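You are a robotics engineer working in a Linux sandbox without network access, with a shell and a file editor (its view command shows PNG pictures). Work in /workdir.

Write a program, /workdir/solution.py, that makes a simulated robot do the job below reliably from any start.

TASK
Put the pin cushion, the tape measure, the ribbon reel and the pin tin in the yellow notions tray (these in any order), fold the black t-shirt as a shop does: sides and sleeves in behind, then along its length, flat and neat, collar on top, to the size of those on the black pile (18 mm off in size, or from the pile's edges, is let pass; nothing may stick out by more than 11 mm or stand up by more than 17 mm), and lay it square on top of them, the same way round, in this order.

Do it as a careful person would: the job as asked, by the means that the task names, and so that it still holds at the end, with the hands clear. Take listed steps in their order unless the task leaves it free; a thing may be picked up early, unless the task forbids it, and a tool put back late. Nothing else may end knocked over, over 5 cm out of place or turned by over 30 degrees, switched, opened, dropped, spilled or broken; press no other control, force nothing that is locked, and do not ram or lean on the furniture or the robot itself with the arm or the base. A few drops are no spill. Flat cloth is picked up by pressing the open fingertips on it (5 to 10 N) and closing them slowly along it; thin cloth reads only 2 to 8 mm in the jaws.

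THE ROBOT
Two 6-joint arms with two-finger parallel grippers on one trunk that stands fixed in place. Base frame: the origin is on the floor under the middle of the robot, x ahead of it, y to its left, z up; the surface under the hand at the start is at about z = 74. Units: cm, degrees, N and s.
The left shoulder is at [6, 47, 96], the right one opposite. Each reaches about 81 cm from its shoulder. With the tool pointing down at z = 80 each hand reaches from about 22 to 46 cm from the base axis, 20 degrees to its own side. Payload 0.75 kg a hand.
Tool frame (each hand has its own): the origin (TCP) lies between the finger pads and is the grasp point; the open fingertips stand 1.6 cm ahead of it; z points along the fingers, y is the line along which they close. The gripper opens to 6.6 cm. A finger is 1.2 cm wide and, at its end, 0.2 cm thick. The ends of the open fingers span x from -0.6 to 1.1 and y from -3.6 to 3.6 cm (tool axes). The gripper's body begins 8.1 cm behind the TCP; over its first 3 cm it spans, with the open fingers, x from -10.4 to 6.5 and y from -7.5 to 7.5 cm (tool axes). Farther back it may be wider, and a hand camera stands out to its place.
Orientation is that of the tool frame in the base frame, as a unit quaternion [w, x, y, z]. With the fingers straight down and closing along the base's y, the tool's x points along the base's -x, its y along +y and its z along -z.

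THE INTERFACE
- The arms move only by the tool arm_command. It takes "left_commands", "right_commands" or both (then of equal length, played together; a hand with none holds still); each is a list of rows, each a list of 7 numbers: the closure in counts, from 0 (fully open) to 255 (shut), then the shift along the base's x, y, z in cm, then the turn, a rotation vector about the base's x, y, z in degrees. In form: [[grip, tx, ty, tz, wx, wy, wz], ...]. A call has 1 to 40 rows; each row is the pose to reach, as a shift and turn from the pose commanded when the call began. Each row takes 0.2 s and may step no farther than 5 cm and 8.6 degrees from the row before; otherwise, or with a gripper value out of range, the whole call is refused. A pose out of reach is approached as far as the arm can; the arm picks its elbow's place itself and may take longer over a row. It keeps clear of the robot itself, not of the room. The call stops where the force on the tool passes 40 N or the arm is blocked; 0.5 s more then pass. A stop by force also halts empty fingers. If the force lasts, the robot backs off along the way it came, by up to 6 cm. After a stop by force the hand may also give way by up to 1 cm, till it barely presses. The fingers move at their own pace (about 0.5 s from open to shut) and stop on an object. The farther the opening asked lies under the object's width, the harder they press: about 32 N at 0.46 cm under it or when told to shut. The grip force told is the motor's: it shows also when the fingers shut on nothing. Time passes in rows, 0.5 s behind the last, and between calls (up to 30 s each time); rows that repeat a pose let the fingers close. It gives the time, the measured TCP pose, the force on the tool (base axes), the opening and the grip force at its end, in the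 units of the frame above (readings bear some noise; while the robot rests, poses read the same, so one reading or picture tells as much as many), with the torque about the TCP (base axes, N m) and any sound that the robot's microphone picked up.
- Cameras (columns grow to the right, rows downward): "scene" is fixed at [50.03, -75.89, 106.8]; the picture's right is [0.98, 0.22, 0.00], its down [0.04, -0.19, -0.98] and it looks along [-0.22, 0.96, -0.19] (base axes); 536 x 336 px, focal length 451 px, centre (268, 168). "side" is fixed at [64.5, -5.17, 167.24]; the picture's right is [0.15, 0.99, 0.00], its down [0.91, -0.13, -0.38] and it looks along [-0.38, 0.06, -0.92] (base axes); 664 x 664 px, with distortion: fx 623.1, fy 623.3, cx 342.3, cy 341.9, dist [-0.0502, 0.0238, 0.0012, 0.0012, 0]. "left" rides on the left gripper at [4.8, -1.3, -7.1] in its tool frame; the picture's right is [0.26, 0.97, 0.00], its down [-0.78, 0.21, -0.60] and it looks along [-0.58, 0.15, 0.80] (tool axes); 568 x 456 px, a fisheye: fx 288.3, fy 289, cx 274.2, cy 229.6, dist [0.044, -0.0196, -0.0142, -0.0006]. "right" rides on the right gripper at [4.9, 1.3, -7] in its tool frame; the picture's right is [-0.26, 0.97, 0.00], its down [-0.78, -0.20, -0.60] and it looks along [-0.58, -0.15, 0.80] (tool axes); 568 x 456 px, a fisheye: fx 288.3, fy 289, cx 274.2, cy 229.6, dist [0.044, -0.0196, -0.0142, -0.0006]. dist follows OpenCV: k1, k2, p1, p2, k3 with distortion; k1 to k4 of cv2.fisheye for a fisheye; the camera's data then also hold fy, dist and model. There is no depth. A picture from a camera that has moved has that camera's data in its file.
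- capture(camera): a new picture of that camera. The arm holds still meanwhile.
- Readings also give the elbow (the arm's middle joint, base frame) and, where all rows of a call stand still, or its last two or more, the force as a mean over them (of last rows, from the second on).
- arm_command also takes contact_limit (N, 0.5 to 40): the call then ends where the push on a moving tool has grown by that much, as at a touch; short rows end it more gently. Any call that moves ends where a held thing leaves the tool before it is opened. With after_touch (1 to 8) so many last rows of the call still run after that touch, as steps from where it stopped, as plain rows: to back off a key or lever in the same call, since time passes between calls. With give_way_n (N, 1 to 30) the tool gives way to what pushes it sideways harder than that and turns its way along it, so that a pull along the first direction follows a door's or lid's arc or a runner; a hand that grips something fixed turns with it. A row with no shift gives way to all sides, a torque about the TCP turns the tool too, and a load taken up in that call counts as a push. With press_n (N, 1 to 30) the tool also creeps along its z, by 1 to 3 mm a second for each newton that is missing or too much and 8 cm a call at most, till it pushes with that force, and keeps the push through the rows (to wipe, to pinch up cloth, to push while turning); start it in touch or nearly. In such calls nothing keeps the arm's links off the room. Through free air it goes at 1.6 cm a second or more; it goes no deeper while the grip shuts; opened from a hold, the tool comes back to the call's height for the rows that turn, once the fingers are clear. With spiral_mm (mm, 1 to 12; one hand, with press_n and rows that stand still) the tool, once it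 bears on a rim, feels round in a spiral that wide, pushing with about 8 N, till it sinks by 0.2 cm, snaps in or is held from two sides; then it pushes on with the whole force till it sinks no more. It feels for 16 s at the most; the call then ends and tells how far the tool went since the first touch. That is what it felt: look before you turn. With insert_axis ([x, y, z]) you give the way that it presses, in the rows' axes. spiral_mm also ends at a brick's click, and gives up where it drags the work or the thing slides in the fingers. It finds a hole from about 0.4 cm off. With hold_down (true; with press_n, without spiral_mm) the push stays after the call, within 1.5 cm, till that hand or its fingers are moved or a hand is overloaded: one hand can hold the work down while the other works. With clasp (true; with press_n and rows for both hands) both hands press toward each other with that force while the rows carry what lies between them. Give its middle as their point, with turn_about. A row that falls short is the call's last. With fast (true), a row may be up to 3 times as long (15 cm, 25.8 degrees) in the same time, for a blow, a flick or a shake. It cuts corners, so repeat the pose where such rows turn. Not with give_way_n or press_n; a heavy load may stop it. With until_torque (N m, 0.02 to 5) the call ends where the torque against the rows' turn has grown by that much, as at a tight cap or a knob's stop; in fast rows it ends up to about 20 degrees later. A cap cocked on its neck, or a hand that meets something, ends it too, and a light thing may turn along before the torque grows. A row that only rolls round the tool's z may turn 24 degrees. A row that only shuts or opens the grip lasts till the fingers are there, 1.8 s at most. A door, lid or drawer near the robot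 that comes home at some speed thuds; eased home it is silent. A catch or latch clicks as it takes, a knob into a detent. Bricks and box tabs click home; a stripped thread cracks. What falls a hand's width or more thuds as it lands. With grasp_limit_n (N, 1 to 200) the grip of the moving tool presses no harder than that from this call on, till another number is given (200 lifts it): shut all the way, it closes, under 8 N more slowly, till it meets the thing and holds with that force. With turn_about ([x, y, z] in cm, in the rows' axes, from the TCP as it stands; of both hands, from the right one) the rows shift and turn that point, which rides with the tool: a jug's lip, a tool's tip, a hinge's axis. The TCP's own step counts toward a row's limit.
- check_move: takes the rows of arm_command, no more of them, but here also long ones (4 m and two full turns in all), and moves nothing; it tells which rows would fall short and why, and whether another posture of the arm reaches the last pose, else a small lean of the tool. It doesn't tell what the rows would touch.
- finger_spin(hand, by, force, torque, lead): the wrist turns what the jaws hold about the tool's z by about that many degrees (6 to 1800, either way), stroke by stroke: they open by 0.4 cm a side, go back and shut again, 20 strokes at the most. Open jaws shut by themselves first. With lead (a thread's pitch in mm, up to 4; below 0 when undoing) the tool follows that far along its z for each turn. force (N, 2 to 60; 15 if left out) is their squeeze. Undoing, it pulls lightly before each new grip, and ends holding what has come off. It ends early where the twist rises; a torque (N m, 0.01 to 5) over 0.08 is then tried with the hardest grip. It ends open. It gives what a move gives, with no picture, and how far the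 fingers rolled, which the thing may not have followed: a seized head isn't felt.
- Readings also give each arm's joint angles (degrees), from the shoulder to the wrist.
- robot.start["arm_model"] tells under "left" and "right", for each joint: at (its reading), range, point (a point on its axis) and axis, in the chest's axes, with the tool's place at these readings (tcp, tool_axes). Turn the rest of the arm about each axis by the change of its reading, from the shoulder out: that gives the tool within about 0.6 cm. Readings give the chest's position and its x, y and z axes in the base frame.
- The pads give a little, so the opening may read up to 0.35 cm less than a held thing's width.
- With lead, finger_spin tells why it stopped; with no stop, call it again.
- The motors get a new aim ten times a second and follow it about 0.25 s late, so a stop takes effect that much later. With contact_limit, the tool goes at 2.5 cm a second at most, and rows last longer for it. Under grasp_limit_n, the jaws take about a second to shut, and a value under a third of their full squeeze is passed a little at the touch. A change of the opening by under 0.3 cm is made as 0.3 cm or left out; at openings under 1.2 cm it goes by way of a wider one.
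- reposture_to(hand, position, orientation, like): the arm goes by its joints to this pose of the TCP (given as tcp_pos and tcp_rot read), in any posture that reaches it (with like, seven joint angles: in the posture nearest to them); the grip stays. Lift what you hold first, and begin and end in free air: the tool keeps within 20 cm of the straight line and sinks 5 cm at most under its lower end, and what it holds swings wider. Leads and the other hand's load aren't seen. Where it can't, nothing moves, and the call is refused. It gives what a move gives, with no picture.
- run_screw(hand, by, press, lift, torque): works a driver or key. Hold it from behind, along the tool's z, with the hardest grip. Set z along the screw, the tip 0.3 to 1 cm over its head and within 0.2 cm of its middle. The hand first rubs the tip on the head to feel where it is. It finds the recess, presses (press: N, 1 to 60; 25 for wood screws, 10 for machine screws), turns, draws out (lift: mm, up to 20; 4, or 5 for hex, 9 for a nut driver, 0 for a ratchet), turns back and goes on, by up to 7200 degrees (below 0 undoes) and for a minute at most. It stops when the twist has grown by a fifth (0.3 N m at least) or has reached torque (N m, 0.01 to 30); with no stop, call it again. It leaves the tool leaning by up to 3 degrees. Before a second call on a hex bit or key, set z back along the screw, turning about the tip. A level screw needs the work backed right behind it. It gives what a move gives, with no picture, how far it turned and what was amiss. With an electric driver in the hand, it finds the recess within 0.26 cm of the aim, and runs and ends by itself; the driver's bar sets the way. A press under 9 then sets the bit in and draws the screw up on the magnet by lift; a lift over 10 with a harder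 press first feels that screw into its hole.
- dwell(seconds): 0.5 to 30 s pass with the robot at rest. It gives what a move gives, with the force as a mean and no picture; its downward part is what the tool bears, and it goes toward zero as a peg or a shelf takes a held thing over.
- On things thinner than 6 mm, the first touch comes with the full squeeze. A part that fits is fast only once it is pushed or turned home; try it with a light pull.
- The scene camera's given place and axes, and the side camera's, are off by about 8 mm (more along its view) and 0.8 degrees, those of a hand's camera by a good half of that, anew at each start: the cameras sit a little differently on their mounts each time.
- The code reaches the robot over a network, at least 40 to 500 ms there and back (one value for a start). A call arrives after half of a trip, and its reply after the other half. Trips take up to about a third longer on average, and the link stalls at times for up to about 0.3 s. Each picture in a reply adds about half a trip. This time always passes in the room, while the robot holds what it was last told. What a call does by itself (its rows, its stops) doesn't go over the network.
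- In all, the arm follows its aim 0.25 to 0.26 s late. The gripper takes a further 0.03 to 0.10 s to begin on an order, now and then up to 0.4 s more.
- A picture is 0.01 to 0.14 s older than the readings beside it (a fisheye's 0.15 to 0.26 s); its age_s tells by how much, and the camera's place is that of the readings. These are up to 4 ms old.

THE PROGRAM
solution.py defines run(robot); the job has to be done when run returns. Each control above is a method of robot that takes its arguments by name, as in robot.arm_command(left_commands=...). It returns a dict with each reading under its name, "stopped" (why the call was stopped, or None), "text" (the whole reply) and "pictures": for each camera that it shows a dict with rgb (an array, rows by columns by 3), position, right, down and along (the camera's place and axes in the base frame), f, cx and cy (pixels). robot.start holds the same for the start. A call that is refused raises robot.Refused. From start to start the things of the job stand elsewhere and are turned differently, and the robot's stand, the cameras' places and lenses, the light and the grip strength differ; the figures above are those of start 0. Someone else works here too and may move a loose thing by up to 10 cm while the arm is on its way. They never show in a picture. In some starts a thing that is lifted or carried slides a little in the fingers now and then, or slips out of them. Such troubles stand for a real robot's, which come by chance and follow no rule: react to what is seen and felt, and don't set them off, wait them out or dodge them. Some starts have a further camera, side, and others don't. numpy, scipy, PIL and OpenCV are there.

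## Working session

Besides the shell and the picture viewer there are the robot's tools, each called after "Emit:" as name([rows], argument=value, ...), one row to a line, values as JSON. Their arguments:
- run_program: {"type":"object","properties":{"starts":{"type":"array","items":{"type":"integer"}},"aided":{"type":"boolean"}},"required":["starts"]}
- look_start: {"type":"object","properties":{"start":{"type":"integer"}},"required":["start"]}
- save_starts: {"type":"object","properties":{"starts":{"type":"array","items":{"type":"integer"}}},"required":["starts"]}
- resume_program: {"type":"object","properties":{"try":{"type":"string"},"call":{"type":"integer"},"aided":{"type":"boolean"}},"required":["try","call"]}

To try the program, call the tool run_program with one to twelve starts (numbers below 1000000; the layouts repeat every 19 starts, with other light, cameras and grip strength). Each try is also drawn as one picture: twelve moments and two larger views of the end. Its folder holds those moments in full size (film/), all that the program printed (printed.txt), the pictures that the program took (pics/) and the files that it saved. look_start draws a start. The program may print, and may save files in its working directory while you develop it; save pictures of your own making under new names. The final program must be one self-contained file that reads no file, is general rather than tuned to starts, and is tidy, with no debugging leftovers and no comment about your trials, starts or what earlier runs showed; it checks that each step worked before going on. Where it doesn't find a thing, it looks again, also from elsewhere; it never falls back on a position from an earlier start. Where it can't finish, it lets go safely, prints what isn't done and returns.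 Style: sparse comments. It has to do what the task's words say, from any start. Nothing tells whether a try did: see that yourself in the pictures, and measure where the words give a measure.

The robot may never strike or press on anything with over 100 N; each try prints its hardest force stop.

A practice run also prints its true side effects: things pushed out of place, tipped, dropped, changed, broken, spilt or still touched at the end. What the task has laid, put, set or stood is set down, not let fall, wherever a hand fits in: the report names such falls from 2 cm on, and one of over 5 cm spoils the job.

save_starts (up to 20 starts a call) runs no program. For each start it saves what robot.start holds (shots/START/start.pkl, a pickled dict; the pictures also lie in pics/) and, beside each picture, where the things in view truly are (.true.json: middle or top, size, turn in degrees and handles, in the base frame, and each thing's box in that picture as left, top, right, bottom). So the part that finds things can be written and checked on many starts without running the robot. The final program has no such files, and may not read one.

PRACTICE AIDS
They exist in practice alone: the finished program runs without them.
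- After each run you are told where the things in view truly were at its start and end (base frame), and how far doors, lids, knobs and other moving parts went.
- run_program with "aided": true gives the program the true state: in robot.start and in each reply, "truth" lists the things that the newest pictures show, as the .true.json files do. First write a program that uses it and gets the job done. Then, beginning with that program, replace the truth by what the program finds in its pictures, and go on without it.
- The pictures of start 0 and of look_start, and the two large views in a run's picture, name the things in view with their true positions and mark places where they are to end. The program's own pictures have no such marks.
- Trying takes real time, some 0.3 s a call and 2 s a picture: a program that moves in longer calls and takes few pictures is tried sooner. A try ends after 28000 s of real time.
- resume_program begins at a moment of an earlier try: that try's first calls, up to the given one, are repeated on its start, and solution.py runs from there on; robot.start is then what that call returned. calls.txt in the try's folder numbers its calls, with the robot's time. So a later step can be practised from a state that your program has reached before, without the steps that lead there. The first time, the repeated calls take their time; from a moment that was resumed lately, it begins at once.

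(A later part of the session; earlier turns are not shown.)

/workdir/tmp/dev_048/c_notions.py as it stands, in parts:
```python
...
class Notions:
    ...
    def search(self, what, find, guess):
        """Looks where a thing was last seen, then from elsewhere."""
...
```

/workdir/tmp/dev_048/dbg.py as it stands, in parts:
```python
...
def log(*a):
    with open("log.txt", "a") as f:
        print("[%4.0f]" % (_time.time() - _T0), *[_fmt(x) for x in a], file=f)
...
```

```bash
cd /workdir; cat tmp/pr.py; python tmp/pr.py 048 | cut -c1-400 | head -90
```

```text
import glob,re,sys,numpy as np
for d in sorted(glob.glob('runs/%s*'%sys.argv[1])):
    L=open(d+'/log.txt').read().split('\n'); R=[]
    for l in L:
        m=re.search(r'#(\d+) t=(\S+) ([lr]) (\d+) to (\[.*?\]) tilt (\d+) err (\[.*?\]) F (\[.*?\]) w (\S+) (.*)',l)
        if m: R.append((int(m[1]),m[3],eval(m[5]),int(m[6]),eval(m[7]),eval(m[8]),float(m[9]),m[10]))
    print(d, [l for l in L if 'calib' in l][0][12:])
    for h in 'lr':
        r=[x for x in R if x[1]==h]; out=[]
        for a,b in zip(r,r[1:]):
            if 'grasp_limit_n\': 200' in b[7] and a[2][2]<74.8 and a[0]>70:
                dist=np.hypot(a[2][0]-6,a[2][1]-47*(1 if h=='l' else -1))
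                out.append((dist,'%2.0f:%.1f/%d%s'%(dist,a[2][2]+a[4][2]-0.9*np.sin(np.radians(a[3]))-74,a[5][2],'' if b[6]>0.04 else 'X')))
        print('  ',h,' '.join(o[1] for o in sorted(out)))
runs/048_start2014  503 {'left': [0.33, 0.01, -0.15, -0.32, 1.59, -1.19, 0.18, 0.44, -0.07, 0.27, 0.06, -0.16], 'right': [0.33, 0.03, -0.38, -0.58, 1.54, -3.12, 0.15, 0.21, -0.14, 0.32, 0.2, -0.02]}
   l 30:0.0/2 39:0.3/7 44:0.2/10 52:0.5/9 53:0.1/7 56:0.1/6 60:0.2/7 60:0.3/5 67:0.4/4
   r 38:0.3/9 44:0.1/8 47:0.1/1 49:0.4/9 54:0.2/7 56:0.1/1 59:0.1/10 60:0.3/7 63:0.3/3X 63:0.4/3 74:0.3/2
runs/048_start2016  553 {'left': [0.63, -0.16, 0.18, -2.03, 1.36, -0.49, 0.48, -0.1, -0.01, -0.21, -0.0, -0.09], 'right': [1.15, 0.85, 0.14, -3.48, -0.92, 1.55, -0.28, 0.14, 0.01, -0.38, 0.24, 0.72]}
   l 31:-0.1/8 31:-0.1/6 38:0.1/11 41:0.2/15 49:-0.1/7 54:0.3/8 59:-0.2/7 59:-0.1/4 60:0.1/8 61:0.1/7 62:-0.1/5 64:0.1/4
   r 31:0.1/2 35:0.0/1 41:0.0/0 48:0.2/5 54:-0.4/0 58:-0.6/1 59:-0.2/1 60:-0.3/1 61:-0.2/1 62:-0.3/2 63:-0.1/2 63:-0.5/1 64:-0.3/2X 66:0.0/2 67:0.0/2X 71:0.1/1X 72:0.1/2
runs/048_start2017  509 {'left': [0.17, -0.09, -0.23, -2.42, -1.58, -0.72, 0.21, -0.36, -0.1, 0.76, 0.3, -0.46], 'right': [-0.54, 0.27, -0.11, -0.88, 1.41, -0.09, 0.26, 0.33, 0.04, 0.4, -0.22, 0.07]}
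   l 31:0.1/1 39:0.2/11 45:0.2/7 55:0.4/10 58:0.3/8 62:0.1/7
   r 39:0.2/2 43:0.1/4 47:-0.1/6 58:-0.1/4 59:0.3/2 62:-0.0/4 63:0.2/2
runs/048_start2019  614 {'left': [0.63, -0.01, 0.13, -2.04, 0.35, 2.02, 0.72, -0.76, 0.12, 0.07, -0.31, -0.34], 'right': [-0.12, -0.05, -0.15, 0.42, 0.78, -4.02, -0.06, 0.27, -0.18, -0.26, 0.09, -0.49]}
   l 34:0.2/1 43:0.2/2 48:0.1/4 58:0.4/5 64:0.2/2 66:0.0/0
   r 41:0.2/5 45:0.3/6 54:0.3/5 56:0.1/5 57:0.0/3 61:0.3/4 69:0.4/2
runs/048_start2021  522 {'left': [-0.14, 0.05, -0.34, -1.36, -3.62, 0.72, 0.23, 0.29, 0.05, -0.33, -0.06, -0.24], 'right': [-0.36, 0.18, -0.37, -1.18, -0.21, -3.02, 0.04, -0.31, -0.1, -0.01, -0.13, 0.03]}
   l 40:0.2/3 46:0.1/2 50:0.7/1 54:0.3/2 60:0.2/4 63:0.0/3 69:0.4/2
   r 34:0.2/2 39:0.2/6X 40:0.2/2 46:0.1/4 52:0.0/8 57:0.4/4 61:0.0/4 62:0.2/4
runs/048_start2023  556 {'left': [-0.86, -0.16, -0.31, 2.99, -0.64, 2.04, 0.48, -0.03, 0.09, -0.09, -0.02, 0.64], 'right': [0.08, -0.33, 0.21, -0.45, -1.14, -0.45, 0.65, -0.04, -0.06, -0.01, 0.3, 0.52]}
   l 30:0.5/2 39:0.5/2 40:0.5/5 44:0.5/9 45:0.5/5 48:0.4/6 51:1.0/1 51:0.6/6 53:0.5/7 55:0.4/2 59:0.5/6 60:0.5/7 60:0.7/6 63:0.6/4 65:0.6/3X 65:0.7/4 65:0.5/3 66:0.6/4
   r 29:0.0/14 38:0.4/8 39:0.4/7 44:0.3/8 45:0.3/10 54:0.4/8X 54:0.4/6 55:0.2/6 55:0.2/7 57:0.6/5 58:0.4/6 61:0.4/5 62:0.3/5 62:0.5/3 66:0.5/3 66:0.5/4 72:0.7/3
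runs/048_start2025  600 {'left': [0.08, 0.43, 0.2, 0.66, 0.2, -2.49, 0.38, -0.15, -0.17, 0.63, 0.28, -1.03], 'right': [0.18, 0.33, 0.24, -0.05, -1.1, -2.29, 0.52, 0.08, -0.09, 0.28, 0.08, -0.16]}
   l 36:0.4/2 40:0.2/3 52:-0.1/2 55:0.1/2 61:0.0/1 62:0.1/0X 62:0.4/1 62:0.4/1X 62:-0.2/1 64:0.0/1 66:0.5/2X 66:0.1/1X 67:0.1/1 68:0.2/1 69:0.3/1X 69:0.1/3X 70:0.3/2X 70:0.3/2X 72:0.4/2 74:0.2/1
   r 33:0.1/2 33:0.0/2 33:-0.1/2 33:0.1/2 34:-0.1/1 34:0.1/2 34:0.2/2 34:0.0/2 40:0.1/2X 40:0.0/1 54:-0.1/1 56:-0.2/3 56:-0.2/1 59:-0.2/6 60:0.2/1 61:-0.0/2 62:0.0/1 63:0.3/1 65:0.0/2X 65:0.0/2 66:0.1/1 66:0.0/0 66:0.0/2X 66:0.1/3X 67:0.3/2X 67:-0.1/2X 69:0.1/1
runs/048_start2027  489 {'left': [-0.85, 0.19, -0.16, 1.35, -1.29, -0.8, -0.19, -0.32, -0.01, 0.03, -0.11, -0.28], 'right': [-0.3, 0.29, 0.22, -1.68, 1.27, 1.33, -0.15, 0.13, 0.13, -0.36, -0.59, 0.36]}
   l 
   r 
runs/048_start2028  631 {'left': [-0.82, -0.27, -0.26, 2.83, 1.48, 4.0, 0.08, 0.01, 0.15, -0.14, 0.1, -0.32], 'right': [0.11, 0.01, -0.21, -0.5, 1.17, 2.74, -0.39, 0.24, 0.2, -0.39, -0.69, 0.27]}
   l 63:0.7/6 71:0.8/4
   r 36:0.2/2 60:0.3/5 66:0.3/2
runs/048_start2030  602 {'left': [-1.06, 0.06, -0.24, 1.8, -1.96, 0.87, 0.26, 0.45, 0.05, 0.31, -0.17, -0.65], 'right': [-0.25, 0.15, -0.18, -1.15, 0.7, -0.25, 0.19, -0.55, -0.01, -0.51, -0.14, -0.17]}
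   l 38:0.1/16 38:0.1/12 39:0.1/14 40:0.1/14 41:0.3/13 61:0.3/8 64:0.2/9 66:0.3/4 67:0.2/7 67:0.4/6 67:0.5/5 67:0.6/5 68:0.4/4 69:0.6/4
   r 38:0.4/1 40:0.4/1 56:0.1/3 60:0.3/2 65:0.6/2 66:0.3/1 67:0.4/1 68:0.7/1 69:0.4/2 70:0.4/1 71:0.4/1 74:0.5/3
runs/048_start2031  593 {'left': [1.02, -0.24, -0.91, -1.63, -1.12, -1.42, -0.02, -0.34, -0.02, -0.48, -0.14, 0.2], 'right': [-0.55, 0.11, -0.68, 1.61, -3.35, -1.25, -0.28, 0.14, -0.03, -0.19, -0.15, 0.1]}
   l 34:0.4/16 42:0.6/11 48:0.8/13 52:0.8/11 54:0.5/10 61:0.9/9 68:0.9/6 69:0.6/2
   r 42:0.3/7 46:0.5/10 53:0.4/4 54:0.1/6 59:0.3/4 60:0.3/4 64:0.2/3 71:0.4/4
runs/048_start2032  487 {'left': [2.08, -0.25, -0.24, -3.22, 1.03, -1.66, 0.31, 0.36, -0.11, -0.32, 0.39, 0.21], 'right': [0.5, 0.23, -0.43, 0.79, -3.14, -0.19, 0.06, 0.14, 0.01, -0.37, -0.19, 0.07]}
   l 31:0.3/2 40:0.3/10 44:0.4/15 52:0.4/8 63:0.3/10 64:0.5/5X 64:0.5/5
   r 39:0.0/2 46:0.1/5 49:-0.1/3 50:-0.2/7 53:0.1/6 58:0.1/3 61:0.0/3
```

```bash
cd /workdir; cat tmp/mock3.py; cat dev/build.sh; cat dev/resume.py; cat dev/exp29.py; for r in runs/048_start*; do echo $r $(grep -c . $r/log.txt) $(tail -1 $r/calls.txt | cut -c1-80); done
```

```text
exec(open('/workdir/tmp/mock.py').read().split("if __name__")[0])
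PATIENCE=5000
for near,redo in ((18.75,0),(34,0)):
    T=np.clip(64.5,near+35,near+40.5); G=max(near+2.5,28)+48.5; X=np.clip(39,near+9,near+19)+28
    half=[[T,5],[T-3,10.2],[T-20,10.2],[T-48,17],[T-48,-17],[T-19,-17],[T-9,-24.5],[T,-5]]
    cone=np.array([[T,5],[T-3,10.2],[T-20,10.2],[T-48,17],[T-48,-17],[T-20,-10.2],[T-3,-10.2],[T,-5]]); one=cone.copy(); one[3]=[T-48,10.2]
    B=rect(X-12.4,X+12.4,-10.2,10.2)
    fold=[shirt(T),half,cone,cone+[G-T,0],one+[G-T,0],rect(G-48,G,-10.2,10.2),rect(38,62,-10.2,10.2),rect(35,59,-3.2,17.2),B,B]
    script=list(fold)
    if redo: script+=[[[near+12,-7],[near+20,20],[near+3,30]],[[near+12,-3],[near+20,-20],[near+3,-30]],[[near+12,-7],[near+20,20],[near+3,30]]][:int(os.environ.get('K',1))]+fold
    bot,c=make(near,script); LOG.clear(); print('near',near)
    if redo:
        real=c.inspect; n=[0]
        def ins(goal):
            n[0]+=1
            if n[0]==1: raise Slip('x')
            return real(goal)
        c.inspect=ins
    print(attempt(c.arms,'shirt',c.stack),attempt(c.arms,'back',c.pile.put_back))
    print(len(script),round(bot.t),c.pile.pose.round(1),sum(l.startswith('PUSH') for l in LOG))
    print('\n'.join(l[:900] for l in LOG if l.startswith(('FAILED','SLIP','TAKE','SPAN'))))
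#!/bin/sh
cd /workdir/dev
cat a_motion.py b_vision.py c_notions.py $(ls d_*.py e_*.py f_*.py 2>/dev/null) dbg.py "$@" > ../solution.py
python -m py_compile ../solution.py
"""usage: resume.py exp.py RUN:CALL ... -> builds solution.py with the states after those calls"""
import sys,pickle,base64,subprocess
def recs(f):
    out=[]
    with open(f,'rb') as fh:
        while True:
            try: out.append(pickle.load(fh))
            except EOFError: return out
states=[]
for a in sys.argv[2:]:
    d,n=a.split(':'); d='/workdir/runs/'+d; n=int(n)
    st=[s for s in recs(d+'/state.pkl') if s[0]<=n][-1][1]
    t=float([l for l in open(d+'/calls.txt') if l.split()[0]==str(n)][0].split()[1])
    states.append((t,a,(n,st,recs(d+'/calib.pkl')[-1])))
    print(a,t)
open('/workdir/dev/_resume.py','w').write('\n_RESUME = %r\n'%base64.b64encode(pickle.dumps(states)))
subprocess.run(['/workdir/dev/build.sh','_resume.py',sys.argv[1]],check=True)


def run(robot):
    S = restore(robot, cloth=Stacker)
    c, arms = S["cloth"], S["arms"]
    c.pile.station = np.array([max(c.near + 9, 39), -6, 0])
    c.pile.measure()
    goal = c.lay_on_pile()
    side_shot(arms); side_shot(arms, "scene")
    c.smooth(goal)
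    c.on_pile(goal)
    z = TABLE + c.pile.height - 0.2
    c.pat({"right": [(goal.place(a, -5.5), tool(goal.yaw + 90)) for a in (-5, 1)]}, z)
    arms.rest("right")
    c.pat({"left": [(goal.place(a, 5.5), tool(goal.yaw - 90)) for a in (-5, 1)]}, z)
    arms.rest("left")
    frame, size, out = c.on_pile(goal)
    c.pile.overhang, c.pile.height, c.pile.mark = size - c.pile.size, c.pile.height + SLAB, None
    c.pile.put_back()
    c.on_pile(Frame(c.pile.pose, c.pile.pose[2]))
runs/048_start2014 527 356 742.9 s arm_command
runs/048_start2016 712 477 997.6 s arm_command
runs/048_start2017 450 327 665.6 s arm_command
runs/048_start2019 452 324 677.2 s arm_command
runs/048_start2021 485 349 706.0 s arm_command
runs/048_start2023 743 502 1005.8 s arm_command
runs/048_start2025 636 407 826.3 s arm_command
runs/048_start2027 165 125 172.4 s arm_command
runs/048_start2028 220 166 292.8 s arm_command
runs/048_start2030 501 310 604.5 s arm_command
runs/048_start2031 822 539 1115.3 s arm_command
runs/048_start2032 500 365 852.5 s arm_command
```

```bash
cd /workdir; cat tmp/sh.py | head -30; python tmp/sh.py 048 | cut -c1-260 | head -90
```

```text
import glob,re,sys,numpy as np
for d in sorted(glob.glob('runs/%s*'%sys.argv[1])):
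    L=open(d+'/log.txt').read().split('\n'); R={}; T={}
    for l in L:
        m=re.search(r'#(\d+) t=(\S+) ([lr]) (\d+) to (\[.*?\]) tilt (\d+) err (\[.*?\]) F (\[.*?\]) w (\S+) (.*)',l)
        if m: R[int(m[1]),m[3]]=(eval(m[5]),int(m[6]),eval(m[7]),eval(m[8]),float(m[9]),m[10])
        m=re.search(r'#(\d+) pic \w+ (\{.*\})',l)
        if m: T[int(m[1])]=eval(m[2])
    for (n,h),a in R.items():
        if h=='l' and (n,'r') in R and 1.8<a[4]<2.2 and a[0][2]<75.3 and (n+1,'l') in R:
            b=R[n,'r']; e=R[n+1,'l']; t0=T[max(k for k in T if k<n)]; t1=T.get(min([k for k in T if k>n]+[9999]))
            if t1: print(d[14:],n,'z',a[0][2],'x %.0f->%.0f'%(a[0][0],e[0][0]),'err',a[2][2],b[2][2],'F',a[3][2],b[3][2],'moved neck %.1f'%(t1['neck'][0]-t0['neck'][0]),'hem',np.round(np.array(t1['own_corners'])[:2,0]-np.array(t0['own_corners'])[:2,0],1),e[5][:30])
2014 161 z 74.3 x 39->32 err 0.4 0.3 F 4 7 moved neck -6.1 hem [-6.2 -6.3]   
2014 166 z 74.3 x 38->32 err 0.4 0.3 F 6 6 moved neck -5.7 hem [-1.3  0.2]   
2014 185 z 74.7 x 47->64 err 0.3 0.2 F 4 3 moved neck 16.0 hem [13.2 12.6]   
2014 225 z 74.9 x 41->62 err 0.2 0.3 F 4 4 moved neck 21.3 hem [20.9 21.8]   
2016 195 z 74.3 x 39->32 err 0.2 0.1 F 7 1 moved neck -4.7 hem [-2.5  0.1]   
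2016 200 z 74.3 x 33->32 err 0.2 0.1 F 8 0 moved neck -0.7 hem [-0.2  0.2]   
2016 205 z 74.3 x 32->32 err 0.1 0.1 F 9 0 moved neck -0.1 hem [0.1 0. ]   
2016 224 z 74.7 x 52->64 err 0.1 0.1 F 6 1 moved neck 9.0 hem [4.5 8.4]   
2016 264 z 74.9 x 36->62 err -0.0 0.1 F 8 2 moved neck 23.2 hem [23.8 22.6]   
2017 140 z 74.3 x 39->32 err 0.3 0.2 F 2 2 moved neck -5.7 hem [-2.9 -0.1]   
2017 159 z 74.7 x 53->64 err 0.3 0.4 F 4 1 moved neck 9.8 hem [8.3 6.1]   
2017 199 z 74.9 x 37->62 err 0.3 0.4 F 9 2 moved neck 22.1 hem [22.9 21.6]   
2019 124 z 74.3 x 39->33 err 0.2 0.3 F 2 3 moved neck -4.7 hem [1.1 0.4]   
2019 143 z 74.7 x 49->64 err 0.2 0.3 F 2 3 moved neck 13.1 hem [7.1 8. ]   
2019 183 z 74.9 x 38->62 err 0.2 0.4 F 2 4 moved neck 22.7 hem [22.7 22.9]   
2021 128 z 74.3 x 40->34 err 0.3 0.3 F 2 2 moved neck -6.3 hem [1.8 1.1]   
2021 147 z 74.7 x 48->64 err 0.3 0.3 F 3 2 moved neck 11.8 hem [2.1 2.1]   
2021 189 z 74.9 x 40->62 err 0.3 0.3 F 3 1 moved neck 23.1 hem [22.8 24.5]   
2023 120 z 74.3 x 38->32 err 0.6 0.5 F 5 3 moved neck -5.8 hem [-0.8  0.6]   
2023 139 z 74.7 x 52->64 err 0.7 0.5 F 3 3 moved neck 10.1 hem [6.6 7.8]   
2023 271 z 74.3 x 37->32 err 0.6 0.4 F 4 3 moved neck -4.8 hem [ 0.2 -0.2]   
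2023 292 z 74.7 x 52->64 err 0.6 0.5 F 3 3 moved neck 10.7 hem [8.1 8.1]   
2023 332 z 74.9 x 39->62 err 0.5 0.6 F 7 3 moved neck 22.6 hem [22.7 22.7]   
2025 106 z 74.3 x 60->50 err 0.2 0.1 F 1 1 moved neck -0.1 hem [-8.5 -8.8]   
2025 164 z 74.3 x 39->33 err 0.2 -0.0 F 1 2 moved neck -1.0 hem [0.3 0.5]   
2025 169 z 74.3 x 38->33 err 0.3 0.1 F 1 2 moved neck -0.4 hem [0.2 0.2]   
2025 174 z 74.3 x 38->33 err 0.2 0.1 F 1 1 moved neck -0.9 hem [0.8 0.1]   
2025 193 z 74.7 x 52->64 err 0.5 0.1 F 0 1 moved neck 0.9 hem [-0.2  0. ]   
2030 279 z 74.3 x 56->50 err 0.6 0.5 F 6 2 moved neck -2.1 hem [-45.4 -40.5]   
2031 110 z 74.3 x 60->50 err 1.1 0.7 F 7 4 moved neck -1.1 hem [-11.1 -10.3]   
2031 150 z 74.3 x 39->34 err 0.7 0.4 F 9 4 moved neck -4.0 hem [2.  0.4]   
2031 169 z 74.7 x 48->64 err 0.7 0.4 F 5 3 moved neck 14.1 hem [6.1 5.2]   
2031 209 z 74.9 x 40->62 err 0.6 0.5 F 9 5 moved neck 22.0 hem [21.9 22.2]   
2032 152 z 74.3 x 38->32 err 0.4 0.1 F 8 2 moved neck -6.0 hem [-2.8 -0.1]   
2032 171 z 74.7 x 52->64 err 0.4 0.1 F 3 2 moved neck 10.0 hem [7.4 8.5]   
2032 211 z 74.9 x 40->62 err 0.3 0.1 F 6 4 moved neck 21.8 hem [21.6 22.4]   
```

```bash
cd /workdir; for s in 2016 2031 2014 2032; do echo == $s; grep -n -B7 -A2 "TAKE" runs/048_start$s/log.txt | cut -c1-330; done; cat runs/048_*/log.txt | grep TEXT | cut -c8-160 | sed 's/[0-9.]\+/N/g' | sort | uniq -c | sort -rn | head -20
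```

```text
== 2016
467-[3426] #307 t=610.2 l 15 to [57.5, 8.0, 75.3] tilt 36 err [0.5, 0.2, 0.8] F [-12, 9, 16] w 6.53   
468-[3426] #307 t=610.2 r 15 to [58.4, -7.9, 75.3] tilt 36 err [0.0, 0.2, 0.1] F [-4, -2, 1] w 6.57   
469-[3433] #308 t=611.5 l 7 to [58.1, 6.1, 74.1] tilt 36 err [0.2, 2.1, 1.1] F [0, 0, 4] w 3.17 {'grasp_limit_n': 200} stopped in row 3 (left hand): the force on the tool passed its limit at 40 N (the readings are from after the stop); the commanded pose is now the measured one NOTOK
470-[3433] #308 t=611.5 r 7 to [58.8, -5.9, 74.1] tilt 36 err [-0.1, -1.4, 0.8] F [4, 1, 0] w 3.23 {'grasp_limit_n': 200} stopped in row 3 (left hand): the force on the tool passed its limit at 40 N (the readings are from after the stop); the commanded pose is now the measured one NOTOK
471-[3433] TEXT ['stops so far: 1, the hardest at 40 N', 'stopped in row 3 (left hand): the force on the tool passed its limit at 40 N (the readings are from after the stop); the commanded pose is now the measured one']
472-[3443] #309 t=612.7 l 3 to [58.2, 8.1, 75.2] tilt 36 err [-0.0, 0.0, -0.0] F [1, -1, 0] w 0.59   
473-[3443] #309 t=612.7 r 3 to [58.7, -7.3, 74.8] tilt 37 err [0.0, -0.0, -0.0] F [2, 2, -1] w 0.44   
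474:[3443] TAKE -15 [[-7.76, 8.04], [-8.23, -7.43]] [0.59, 0.44]
475-[3443] TOP [38.01, -5.15, 0.22] [-1.91, 0.65, -3.13]
476-[3454] #310 t=614.1 l 3 to [56.5, 8.0, 79.0] tilt 50 err [-0.4, -0.1, -0.5] F [4, -2, -2] w 0.57   
== 2031
380-[2428] #257 t=540.1 l 14 to [57.9, 8.6, 75.2] tilt 35 err [0.4, 0.1, 1.5] F [-18, 14, 21] w 6.53   
381-[2428] #257 t=540.1 r 14 to [58.3, -8.5, 75.2] tilt 35 err [0.3, 0.1, 1.1] F [-13, -10, 14] w 6.57   
382-[2433] #258 t=541.1 l 7 to [58.3, 6.7, 74.0] tilt 35 err [0.0, 1.7, 2.5] F [3, -2, 3] w 5.44 {'grasp_limit_n': 200} stopped in row 2 (left hand): the force on the tool passed its limit at 40 N (the readings are from after the stop); the commanded pose is now the measured one NOTOK
383-[2433] #258 t=541.1 r 7 to [58.6, -6.6, 74.0] tilt 35 err [0.1, -1.9, 1.7] F [6, 3, 1] w 4.2 {'grasp_limit_n': 200} stopped in row 2 (left hand): the force on the tool passed its limit at 40 N (the readings are from after the stop); the commanded pose is now the measured one NOTOK
384-[2433] TEXT ['stops so far: 1, the hardest at 40 N', 'stopped in row 2 (left hand): the force on the tool passed its limit at 40 N (the readings are from after the stop); the commanded pose is now the measured one']
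385-[2451] #259 t=543.0 l 3 to [58.3, 8.4, 76.5] tilt 37 err [-0.1, 0.3, -0.1] F [-2, 0, 1] w 0.32   
386-[2451] #259 t=543.0 r 3 to [58.7, -8.4, 75.7] tilt 36 err [-0.1, 0.0, -0.1] F [2, 1, 0] w 0.4   
387:[2451] TAKE -12 [[-8.6, 8.59], [-8.64, -8.26]] [0.32, 0.4]
388-[2451] TOP [39.75, -7.39, 2.45] [-2.14, 0.34, -1.3]
389-[2468] #260 t=544.5 l 3 to [56.8, 8.4, 79.0] tilt 50 err [0.0, 0.2, 0.0] F [1, 0, 0] w 0.32   
== 2014
403-[2822] #266 pic right {'own_corners': [[57.0, 2.3, 74.7], [56.8, -6.4, 75.3], [60.3, -1.9, 74.7], [65.2, -0.5, 75.9]], 'neck': [53.5, -0.5, 74.2], 'lies_open': 0.29, 'top_z': 78.2}
404-[2822] BUNDLE [64.56, 0.38] 0.44 24.65 21.79 11.38
405-[2824] #267 pic side {'own_corners': [[57.0, 2.3, 74.7], [56.8, -6.4, 75.3], [60.3, -1.9, 74.7], [65.2, -0.5, 75.9]], 'neck': [53.5, -0.5, 74.2], 'lies_open': 0.29, 'top_z': 78.2}
406-[2829] #268 t=542.6 l 14 to [56.8, 9.2, 75.2] tilt 34 err [-0.0, 0.1, 1.0] F [-10, 7, 11] w 6.56   
407-[2829] #268 t=542.6 r 14 to [56.9, -7.6, 75.2] tilt 34 err [0.6, -0.0, 1.0] F [-9, -7, 12] w 6.58   
408-[2857] #269 t=544.7 l 7 to [57.0, 7.2, 73.9] tilt 34 err [0.5, 0.3, 0.7] F [-5, 4, 5] w 0.61 {'grasp_limit_n': 200}  
409-[2857] #269 t=544.7 r 7 to [57.1, -5.7, 73.9] tilt 34 err [1.0, -0.2, 1.0] F [-6, -4, 7] w 0.7 {'grasp_limit_n': 200}  
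410:[2857] TAKE -6 [[-7.52, 6.92], [-7.52, -5.98]] [0.61, 0.7]
411-[2857] TOP [38.27, -8.28, -2.45] [-2.11, 0.63, -3.9]
412-[2890] #270 t=546.7 l 3 to [55.5, 7.2, 79.0] tilt 50 err [0.0, 0.1, 0.1] F [4, -2, -2] w 0.5   
== 2032
361-[2337] #257 pic right {'own_corners': [[57.0, 1.2, 74.8], [55.9, -4.3, 74.5], [64.1, 0.0, 75.1], [65.3, -4.4, 75.3]], 'neck': [53.4, -1.3, 74.2], 'lies_open': 0.27, 'top_z': 77.6}
362-[2337] BUNDLE [67.0, 0.08] 0.06 26.42 20.21 10.31
363-[2339] #258 pic side {'own_corners': [[57.0, 1.2, 74.8], [55.9, -4.3, 74.5], [64.1, 0.0, 75.1], [65.3, -4.4, 75.3]], 'neck': [53.4, -1.3, 74.2], 'lies_open': 0.27, 'top_z': 77.6}
364-[2342] #259 t=590.0 l 15 to [58.2, 8.3, 75.2] tilt 35 err [0.3, 0.1, 1.1] F [-16, 12, 19] w 6.55   
365-[2342] #259 t=590.0 r 15 to [58.2, -7.9, 75.2] tilt 35 err [0.5, 0.1, 0.8] F [-10, -7, 12] w 6.58   
366-[2361] #260 t=592.5 l 7 to [58.6, 6.3, 74.0] tilt 35 err [0.9, 0.3, 1.1] F [-4, 4, 7] w 0.66 {'grasp_limit_n': 200}  
367-[2361] #260 t=592.5 r 7 to [58.6, -6.0, 74.0] tilt 35 err [0.7, 0.2, 0.8] F [-6, -4, 5] w 0.73 {'grasp_limit_n': 200}  
368:[2361] TAKE -12 [[-8.41, 6.27], [-8.41, -6.03]] [0.66, 0.73]
369-[2361] TOP [38.21, -5.51, -3.2] [-2.36, 0.73, -4.81]
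370-[2388] #261 t=594.1 l 3 to [57.1, 6.3, 79.0] tilt 50 err [0.3, -0.1, -0.1] F [5, -3, -2] w 0.62   
     33 TEXT ['stops so far: N, the hardest at N N', 'stopped in row N (right hand): the force on the tool passed its limit at N N (the readings are from afte
     13 TEXT ['stops so far: N, the hardest at N N', 'stopped in row N (right hand): the force on the tool passed its limit at N N (the readings are from after
      4 TEXT ['stops so far: N, the hardest at N N', 'stopped in row N (left hand): the force on the tool passed its limit at N N (the readings are from after 
      1 TEXT []
      1 TEXT ['stops so far: N, the hardest at N N', 'stopped in row N (right hand): the held thing left the tool; the commanded pose is now the measured one']
      1 TEXT ['stops so far: N, the hardest at N N', 'stopped in row N (left hand): the held thing left the tool; the commanded pose is now the measured one']
      1 TEXT ['stops so far: N, the hardest at N N', "stopped in row N (left hand): the force on the tool changed by as much as was asked; the commanded pose 
      1 TEXT ['stopped in row N (right hand): the held thing left the tool; the commanded pose is now the measured one']
```

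```bash
cd /workdir; cat > tmp/pu.py <<'E'
import glob,re,sys,numpy as np
for d in sorted(glob.glob('runs/%s*'%sys.argv[1])):
    L=open(d+'/log.txt').read().split('\n'); out=[]
    for i,l in enumerate(L):
        if ' PUSH ' in l:
            R=[]
            for k in L[i+1:i+8]:
                m=re.search(r'#(\d+) t=(\S+) ([lr]) (\d+) to (\[.*?\]) tilt (\d+) err (\[.*?\]) F (\[.*?\]) w (\S+) (.*)',k)
                if m: R.append((int(m[1]),m[3],eval(m[5]),int(m[6]),eval(m[7]),eval(m[8]),float(m[9]),m[10]))
                if 'pic' in k: break
            j=max([n for n,r in enumerate(R) if r[2][2]<76],default=None)
            lo=[r for r in R if r[2][2]<76]
            if not lo: out.append('?'); continue
            a=lo[0]; b=lo[1] if len(lo)>1 else a
            dist=np.hypot(a[2][0]-6,a[2][1]-47*(1 if a[1]=='l' else -1))
            out.append('%s%2.0f:%.1f/%d>%d,%d%s'%(a[1],dist,a[2][2]+a[4][2]-74,a[5][2],np.hypot(*b[5][:2]),b[5][2],'!' if 'limit' in a[7]+b[7] else ''))
    print(d[5:],' '.join(out))
E
python tmp/pu.py 048
```

```text
048_start2014 r48:0.4/1>5,4 r42:0.5/-1>3,-3 r38:0.4/4>2,-2 r35:0.6/1>2,-1! r35:0.4/11>1,-1! r35:0.5/1>2,2 r60:0.7/1>2,-2 r59:0.9/2>6,-2 r30:0.4/0>4,3 r44:0.6/0>3,3 r24:0.2/17>3,10! r24:0.1/6>0,6! r24:0.2/7>1,10! r24:0.3/1>4,3
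048_start2016 r41:0.4/1>4,5 r38:0.3/0>7,14 r38:0.5/1>5,11 r37:0.6/0>7,13 r62:0.8/1>1,1 r42:0.5/0>5,3 r62:0.6/2>1,1 r59:0.7/2>5,3 r55:0.6/1>6,4 r32:0.4/1>2,1 r52:0.3/0>8,-1 r37:0.4/1>3,1 r45:0.4/0>4,5 r46:0.3/1>3,2 r44:0.5/0>2,2 r44:0.5/1>2,0 r45:0.5/0>2,-1 r43:0.5/1>3,-2 r43:0.5/0>2,-2 r43:0.3/1>2,-3 r43:0.6/0>3,-2 r43:0.3/1>3,-2 r45:0.6/1>2,0 r43:0.4/1>3,-2
048_start2017 r48:0.9/1>5,2 r44:0.7/1>6,5 r36:0.6/0>7,12 r36:0.6/2>7,12 r37:0.6/2>2,3 r41:0.6/2>3,1 l52:0.4/1>6,1 r58:0.6/1>4,-1 r40:0.6/1>3,-2 r34:0.6/1>2,0 r32:0.7/1>3,-2
048_start2019 r65:0.9/2>6,0 r59:1.0/1>7,5 r54:0.6/2>6,2 r45:0.6/0>4,4 r42:0.4/0>4,2 r60:0.4/1>5,-2 r55:0.9/1>3,-2 r51:1.0/1>7,-1 r63:1.6/1>7,-2 r55:0.7/1>5,-2 r63:0.7/1>5,1 r59:1.3/1>6,0 r58:1.4/1>7,-2
048_start2021 r62:0.7/-1>1,0 r64:0.9/2>1,-1 r58:0.9/1>7,5 r52:0.8/0>2,0 r45:0.8/1>4,-3 r37:0.7/1>1,3! r62:0.9/2>3,-1 r50:0.6/1>3,1 r53:0.8/1>4,-2 r63:0.7/1>5,-3 r56:0.8/1>5,2 r49:0.6/2>4,-2 r49:0.5/1>4,-2 r49:0.6/1>5,-2 r48:0.6/0>5,-1 r48:0.7/1>3,-2 r48:0.5/1>3,-2
048_start2023 r62:0.9/1>4,-2 r56:0.7/2>5,1 r36:0.9/1>2,1 r37:0.5/2>2,0 r62:1.1/1>5,-2 r28:0.6/1>4,2 r64:0.8/1>4,2 r41:0.4/4>2,1 r40:0.4/4>3,0 r42:0.6/1>2,-2 r42:0.6/2>3,-2 r42:0.8/1>3,-2 r42:0.8/0>4,-2 r42:0.7/1>2,-2 r42:0.4/2>2,-2 r42:0.8/0>4,-1 r42:0.8/1>3,-1 r42:0.6/2>3,-2 r42:0.6/1>2,-2 r42:0.5/1>3,-1 r42:0.4/6>2,-3
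048_start2025 
048_start2027 
048_start2028 
048_start2030 
048_start2031 r61:0.9/1>6,2 r65:0.9/1>6,1 r60:0.8/2>6,-2 r45:0.7/1>4,-2 r44:0.6/2>2,1 r40:0.6/0>3,1 r38:0.6/1>1,-1 r62:0.6/1>2,-2 r49:0.7/1>2,1 r53:0.6/1>4,1 r37:0.5/2>4,9! r37:0.3/4>2,9! r37:0.4/2>3,9! r37:0.3/6>3,11! r37:0.4/1>4,9! r37:0.3/8>2,11! r37:0.3/6>3,11! r36:0.3/7>5,12! r37:0.3/18>5,8! r37:0.3/6>5,12! r36:0.4/0>4,11! r37:0.5/2>4,11! r37:0.3/1>2,6! r37:0.3/7>4,9! r37:0.3/16>5,10! r36:0.3/5>3,10! r37:0.3/15>3,10! r37:0.3/8>3,11! r36:0.3/11>3,12! r36:0.3/6>4,12! r36:0.3/11>2,11! r37:0.3/12>4,10! r36:0.3/5>4,13! r36:0.3/5>2,10! r36:0.4/1>3,11! r36:0.3/14>5,12! r36:0.3/18>4,12! r36:0.3/9>4,10! r36:0.3/10>2,12! r36:0.4/0>3,10! r36:0.3/5>4,10! r36:0.3/5>3,12! r36:0.4/1>4,12! r36:0.3/3>3,11! r36:0.3/13>5,11! r36:0.3/7>5,11! r36:0.3/3>3,11! r36:0.4/6>4,13! r36:0.3/5>3,12!
048_start2032 r49:0.6/0>5,0 r43:0.3/4>2,-2 r40:0.4/2>3,-2 r35:0.3/1>7,12 r42:0.4/0>6,8 r61:0.5/1>6,0 r43:0.5/1>3,2 l47:0.6/1>4,3 r59:0.3/2>5,-1 r43:0.8/1>3,-1 r32:0.3/2>7,11! r30:0.6/1>4,4 r33:0.4/1>5,2 r47:0.8/1>1,-2
```

```bash
cd /workdir; grep -n "table\|#3[0-9] \|#2[6-9] \|#32[0-9] \|#33[0-9] " runs/048_start2032/log.txt | cut -c1-220 | head -60; grep -h " HEM \| table " runs/048_*/log.txt | cut -c1-150
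```

```text
34:[  71] table 24.25 40.0 pile [43.65, -68.6, 0.0] tray [[59.53, 4.95], 12.72]
36:[  78] #26 t=46.6 l 11 to [56.7, 5.9, 95.0] tilt 25 err [-0.1, -0.1, 0.0] F [-5, 4, -1] w 6.6   
37:[  80] #27 pic left {'own_corners': [[45.2, -23.8, 74.2], [53.2, -26.0, 74.4], [55.1, -31.3, 74.1], [44.8, -16.5, 74.1]], 'neck': [63.3, -21.6, 74.9], 'lies_open': 0.18, 'top_z': 82.8}
38:[  82] #28 t=49.3 l 5 to [58.6, 13.4, 81.0] tilt 10 err [-0.0, 0.1, 0.4] F [-4, 4, 0] w 2.6   
39:[  84] #29 t=50.7 l 2 to [58.6, 13.4, 75.0] tilt 10 err [-0.0, 0.1, 0.4] F [1, -1, 1] w 2.6   
40:[  86] #30 t=51.9 l 1 to [58.6, 13.3, 74.6] tilt 10 err [0.1, 0.2, 0.2] F [-6, 4, 1] w 2.6   
41:[  87] #31 t=53.2 l 1 to [58.6, 13.3, 74.6] tilt 10 err [0.1, 0.2, 0.2] F [-5, 3, 1] w 0.22 {'grasp_limit_n': 200}  
42:[  95] #32 t=58.8 l 23 to [64.0, 48.3, 75.6] tilt 10 err [-0.1, 0.1, 0.1] F [-6, -1, 0] w 0.22   
43:[  97] #33 t=60.4 l 1 to [64.0, 48.3, 75.0] tilt 10 err [0.1, 0.2, 0.1] F [-1, 1, 0] w 0.22   
44:[  99] #34 t=61.7 l 1 to [64.0, 48.3, 75.0] tilt 10 err [0.2, 0.1, 0.1] F [-2, 1, 0] w 2.62   
45:[ 100] #35 t=63.3 l 3 to [64.0, 48.3, 82.0] tilt 10 err [-1.0, -0.1, -3.0] F [6, 1, -18] w 2.62   NOTOK
47:[ 102] #36 t=64.6 l 7 to [61.1, 39.3, 95.0] tilt 0 err [1.8, 8.1, -15.0] F [1, -1, 1] w 4.2  stopped in row 2 (left hand): the force on the tool passed its limit at 40 N (the readings are from after the stop); the com
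49:[ 104] #37 pic left {'own_corners': [[45.2, -23.8, 74.2], [53.2, -26.0, 74.4], [55.1, -31.3, 74.1], [44.8, -16.5, 74.1]], 'neck': [63.3, -21.6, 74.9], 'lies_open': 0.18, 'top_z': 82.8}
50:[ 107] #38 t=67.9 l 8 to [60.4, 40.3, 101.0] tilt 6 err [-0.6, 0.8, -1.6] F [-5, 1, -2] w 6.6   
51:[ 109] #39 pic left {'own_corners': [[45.2, -23.8, 74.2], [53.2, -26.0, 74.4], [55.1, -31.3, 74.1], [44.8, -16.5, 74.1]], 'neck': [63.3, -21.6, 74.9], 'lies_open': 0.18, 'top_z': 82.8}
453:[3456] #320 t=777.6 r 9 to [34.0, -32.0, 104.0] tilt 0 err [0.4, -0.0, -0.0] F [-2, 0, 0] w 6.6   
454:[3457] #321 t=779.0 l 2 to [34.0, 32.0, 104.0] tilt 0 err [0.1, 0.2, 0.7] F [0, 0, -1] w 6.5   
455:[3459] #322 t=781.8 l 9 to [60.0, 39.3, 95.0] tilt 0 err [0.1, 0.6, 0.1] F [-6, 1, -2] w 6.5   
456:[3461] #323 pic left {'own_corners': [[49.9, -64.1, 81.0], [50.7, -71.6, 81.0], [40.4, -65.1, 81.1], [38.3, -68.5, 80.9]], 'neck': [52.4, -67.5, 80.4], 'lies_open': 0.28, 'top_z': 83.2}
457:[3463] #324 t=784.5 l 5 to [62.8, 48.5, 81.0] tilt 10 err [0.1, 0.3, 0.2] F [0, 0, 1] w 2.6   
458:[3464] #325 t=786.1 l 2 to [62.8, 48.5, 75.0] tilt 10 err [1.7, 0.2, 5.8] F [-4, -1, 4] w 2.6  stopped in row 2 (left hand): the force on the tool passed its limit at 53 N (the readings are from after the stop); the 
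460:[3465] #326 t=787.8 l 1 to [64.4, 48.7, 80.8] tilt 13 err [-0.0, -0.0, 0.0] F [-1, -1, 4] w 0.0 {'grasp_limit_n': 200}  
461:[3466] #327 t=789.2 l 1 to [64.4, 48.7, 80.8] tilt 13 err [-0.0, 0.0, -0.0] F [0, -2, 5] w 2.6   
462:[3468] #328 t=790.6 l 2 to [64.4, 48.7, 87.8] tilt 13 err [-0.2, -0.1, -0.4] F [0, 0, -2] w 2.6   
463:[3470] #329 t=792.9 l 6 to [59.8, 39.5, 95.0] tilt 0 err [-0.1, 0.2, 0.1] F [-7, 1, -1] w 6.6   
464:[3472] #330 pic left {'own_corners': [[49.9, -64.1, 81.0], [50.7, -71.6, 81.0], [40.4, -65.1, 81.1], [38.3, -68.5, 80.9]], 'neck': [52.4, -67.5, 80.4], 'lies_open': 0.28, 'top_z': 83.2}
465:[3474] #331 t=795.6 l 5 to [62.8, 48.5, 81.0] tilt 10 err [-0.0, 0.3, -0.1] F [0, 0, 0] w 2.6   
466:[3475] #332 t=797.0 l 2 to [62.8, 48.5, 75.0] tilt 10 err [0.0, 0.3, 0.1] F [0, 0, 1] w 2.6   
467:[3476] #333 t=798.3 l 1 to [62.7, 48.2, 74.9] tilt 10 err [0.0, 0.3, -0.0] F [1, 0, 2] w 2.6   
468:[3478] #334 t=799.8 l 1 to [62.7, 48.2, 74.9] tilt 10 err [0.0, 0.3, -0.1] F [2, 1, 8] w 0.25 {'grasp_limit_n': 200}  
469:[3487] #335 t=805.4 l 23 to [58.6, 13.4, 75.6] tilt 10 err [-0.1, 0.3, -0.5] F [-2, 0, -1] w 0.23   
470:[3489] #336 t=806.7 l 1 to [58.6, 13.4, 75.0] tilt 10 err [-0.1, 0.3, -0.2] F [-6, 5, 0] w 0.23   
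471:[3491] #337 t=808.0 l 1 to [58.7, 13.1, 75.2] tilt 11 err [-0.0, 0.4, -0.4] F [6, -4, 0] w 0.24   
472:[3494] #338 t=809.4 l 1 to [58.7, 13.1, 75.2] tilt 11 err [0.0, 0.5, -0.6] F [8, -4, -1] w 2.64   
473:[3495] #339 t=810.8 l 2 to [58.7, 13.1, 82.2] tilt 11 err [0.0, 0.5, -0.7] F [0, 0, -2] w 2.64   
[  62] table 18.75 44.0 pile [45.21, -63.02, -18.43] tray [[52.02, 22.74], -86.42]
[2167] HEM [27.6, 0.25] 0.65 17.15 16.45
[  66] table 23.5 45.75 pile [41.32, -55.92, 6.01] tray [[59.26, 20.99], -32.28]
[2580] HEM [26.65, 4.68] -6.86 20.45 12.25
[  64] table 24.0 38.5 pile [40.05, -70.66, -10.62] tray [[62.37, 11.8], 3.58]
[1431] HEM [27.75, -0.8] 1.81 15.95 17.35
[  60] table 28.75 43.75 pile [64.3, -60.06, -40.24] tray [[63.6, 12.33], -34.88]
[1398] HEM [31.3, -2.05] 5.22 15.05 18.25
[  61] table 29.5 43.5 pile [57.7, -75.4, 0.0] tray [[68.42, 13.64], -19.65]
[1338] HEM [29.65, -0.51] 1.69 16.85 17.35
[  62] table 24.25 45.75 pile [58.94, -42.97, -22.62] tray [[56.09, 25.61], -9.46]
[1220] HEM [27.1, 0.54] -0.62 17.75 16.45
[3751] HEM [28.0, -0.66] 1.77 16.25 17.35
[  67] table 29.0 43.5 pile [50.92, -66.96, -7.59] tray [[64.25, 17.64], 15.95]
[2091] HEM [29.15, 3.03] -3.52 13.25 14.05
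[  61] table 23.75 45.75 pile [47.8, -56.87, 11.31] tray [[59.07, 30.96], -30.47]
[  69] table 28.75 44.25 pile [61.02, -73.97, 21.8] tray [[66.5, 20.11], -7.59]
[  67] table 34.0 45.75 pile [62.74, -55.34, -25.46] tray [[69.42, 17.0], 32.83]
[  65] table 30.0 45.0 pile [62.8, -62.2, 0.0] tray [[66.63, 8.66], -67.25]
[1734] HEM [31.35, -0.54] 1.73 16.85 17.65
[  71] table 24.25 40.0 pile [43.65, -68.6, 0.0] tray [[59.53, 4.95], 12.72]
[1499] HEM [27.4, 1.21] -2.15 17.45 15.25
```

```bash
cd /workdir; cat > tmp/tw.py <<'E'
import glob,re,sys,numpy as np
for d in sorted(glob.glob('runs/%s*'%sys.argv[1])):
    L=open(d+'/log.txt').read().split('\n'); 
    idx=[i for i,l in enumerate(L) if ' BUNDLE ' in l]
    for a,b in zip(idx,idx[1:]):
        seg=L[a:b+1]
        R=[]
        for k in seg:
            m=re.search(r'#(\d+) t=(\S+) ([lr]) (\d+) to (\[.*?\]) tilt (\d+) err (\[.*?\]) F (\[.*?\]) w (\S+) (.*)',k)
            if m: R.append((int(m[1]),m[3],eval(m[5]),int(m[6]),eval(m[7]),eval(m[8]),float(m[9]),m[10]))
        P=[r for r in R if r[1]=='l' and 74.5<r[2][2]<75.1 and r[6]>6]
        if P:
            T=[eval(re.search(r'(\{.*\})',k)[1]) for k in seg if 'pic' in k and '{' in k]
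            print(d[5:],[(r[0],r[2],r[4][2],r[5]) for r in P],seg[0][14:],'->',seg[-1][14:],T[0]['neck'],T[-1]['neck'])
E
python tmp/tw.py 048
```

```text
048_start2014 [(219, [44.0, 7.0, 74.8], 0.4, [0, -1, 3])] [51.71, -0.16] 1.9 25.38 21.54 11.69 -> [43.87, 7.86] -5.14 25.75 21.62 11.43 [63.5, 1.6, 74.2] [32.2, 8.0, 74.2]
048_start2016 [(258, [44.0, 7.0, 74.8], 0.0, [-2, 3, 8])] [51.05, 1.37] -8.73 24.39 20.03 10.26 -> [42.49, 7.8] 10.94 25.3 20.04 10.26 [62.7, 0.2, 74.2] [31.5, 5.3, 74.2]
048_start2017 [(193, [44.0, 7.0, 74.8], 0.3, [-1, 0, 4])] [51.82, -1.16] 1.46 24.9 21.16 11.04 -> [43.67, 8.45] 12.69 25.07 21.29 10.98 [63.1, 1.5, 74.2] [31.9, 5.2, 74.2]
048_start2019 [(177, [44.0, 7.0, 74.8], 0.4, [-1, 0, 2])] [50.3, 1.04] 4.03 25.12 21.71 11.22 -> [43.14, 8.7] -1.49 25.74 21.97 11.14 [61.9, 3.2, 74.2] [31.8, 8.0, 74.4]
048_start2021 [(183, [44.0, 7.0, 74.8], 0.5, [2, -1, 2])] [51.72, 0.06] 2.89 25.02 21.59 11.4 -> [42.5, 9.8] -14.79 25.0 21.59 11.17 [60.7, 0.2, 74.2] [31.1, 14.6, 74.2]
048_start2023 [(173, [44.0, 7.0, 74.8], 1.0, [0, 1, 3])] [51.82, 0.64] 3.86 24.89 21.24 11.01 -> [42.28, 8.37] 36.5 22.52 24.18 13.13 [62.3, 1.3, 74.2] [34.4, 17.8, 74.2]
048_start2023 [(326, [44.0, 7.0, 74.8], 0.5, [-3, 4, 6])] [52.13, -0.24] 6.32 24.62 21.46 11.27 -> [43.83, 7.92] -3.0 25.67 21.31 11.16 [62.2, 1.4, 74.2] [32.1, 7.9, 74.2]
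048_start2031 [(203, [44.0, 7.0, 74.8], 0.6, [-3, 2, 8])] [52.87, -1.08] 1.22 25.2 20.59 10.42 -> [44.4, 7.77] -1.05 25.66 20.67 10.56 [62.4, 0.0, 74.2] [31.1, 6.7, 74.2]
048_start2032 [(205, [44.0, 7.0, 74.8], 0.4, [-1, 0, 6])] [52.0, -0.42] -0.11 25.21 19.93 10.21 -> [44.44, 8.15] -7.2 25.75 20.43 10.48 [62.8, -0.4, 74.2] [31.7, 8.4, 74.2]
```

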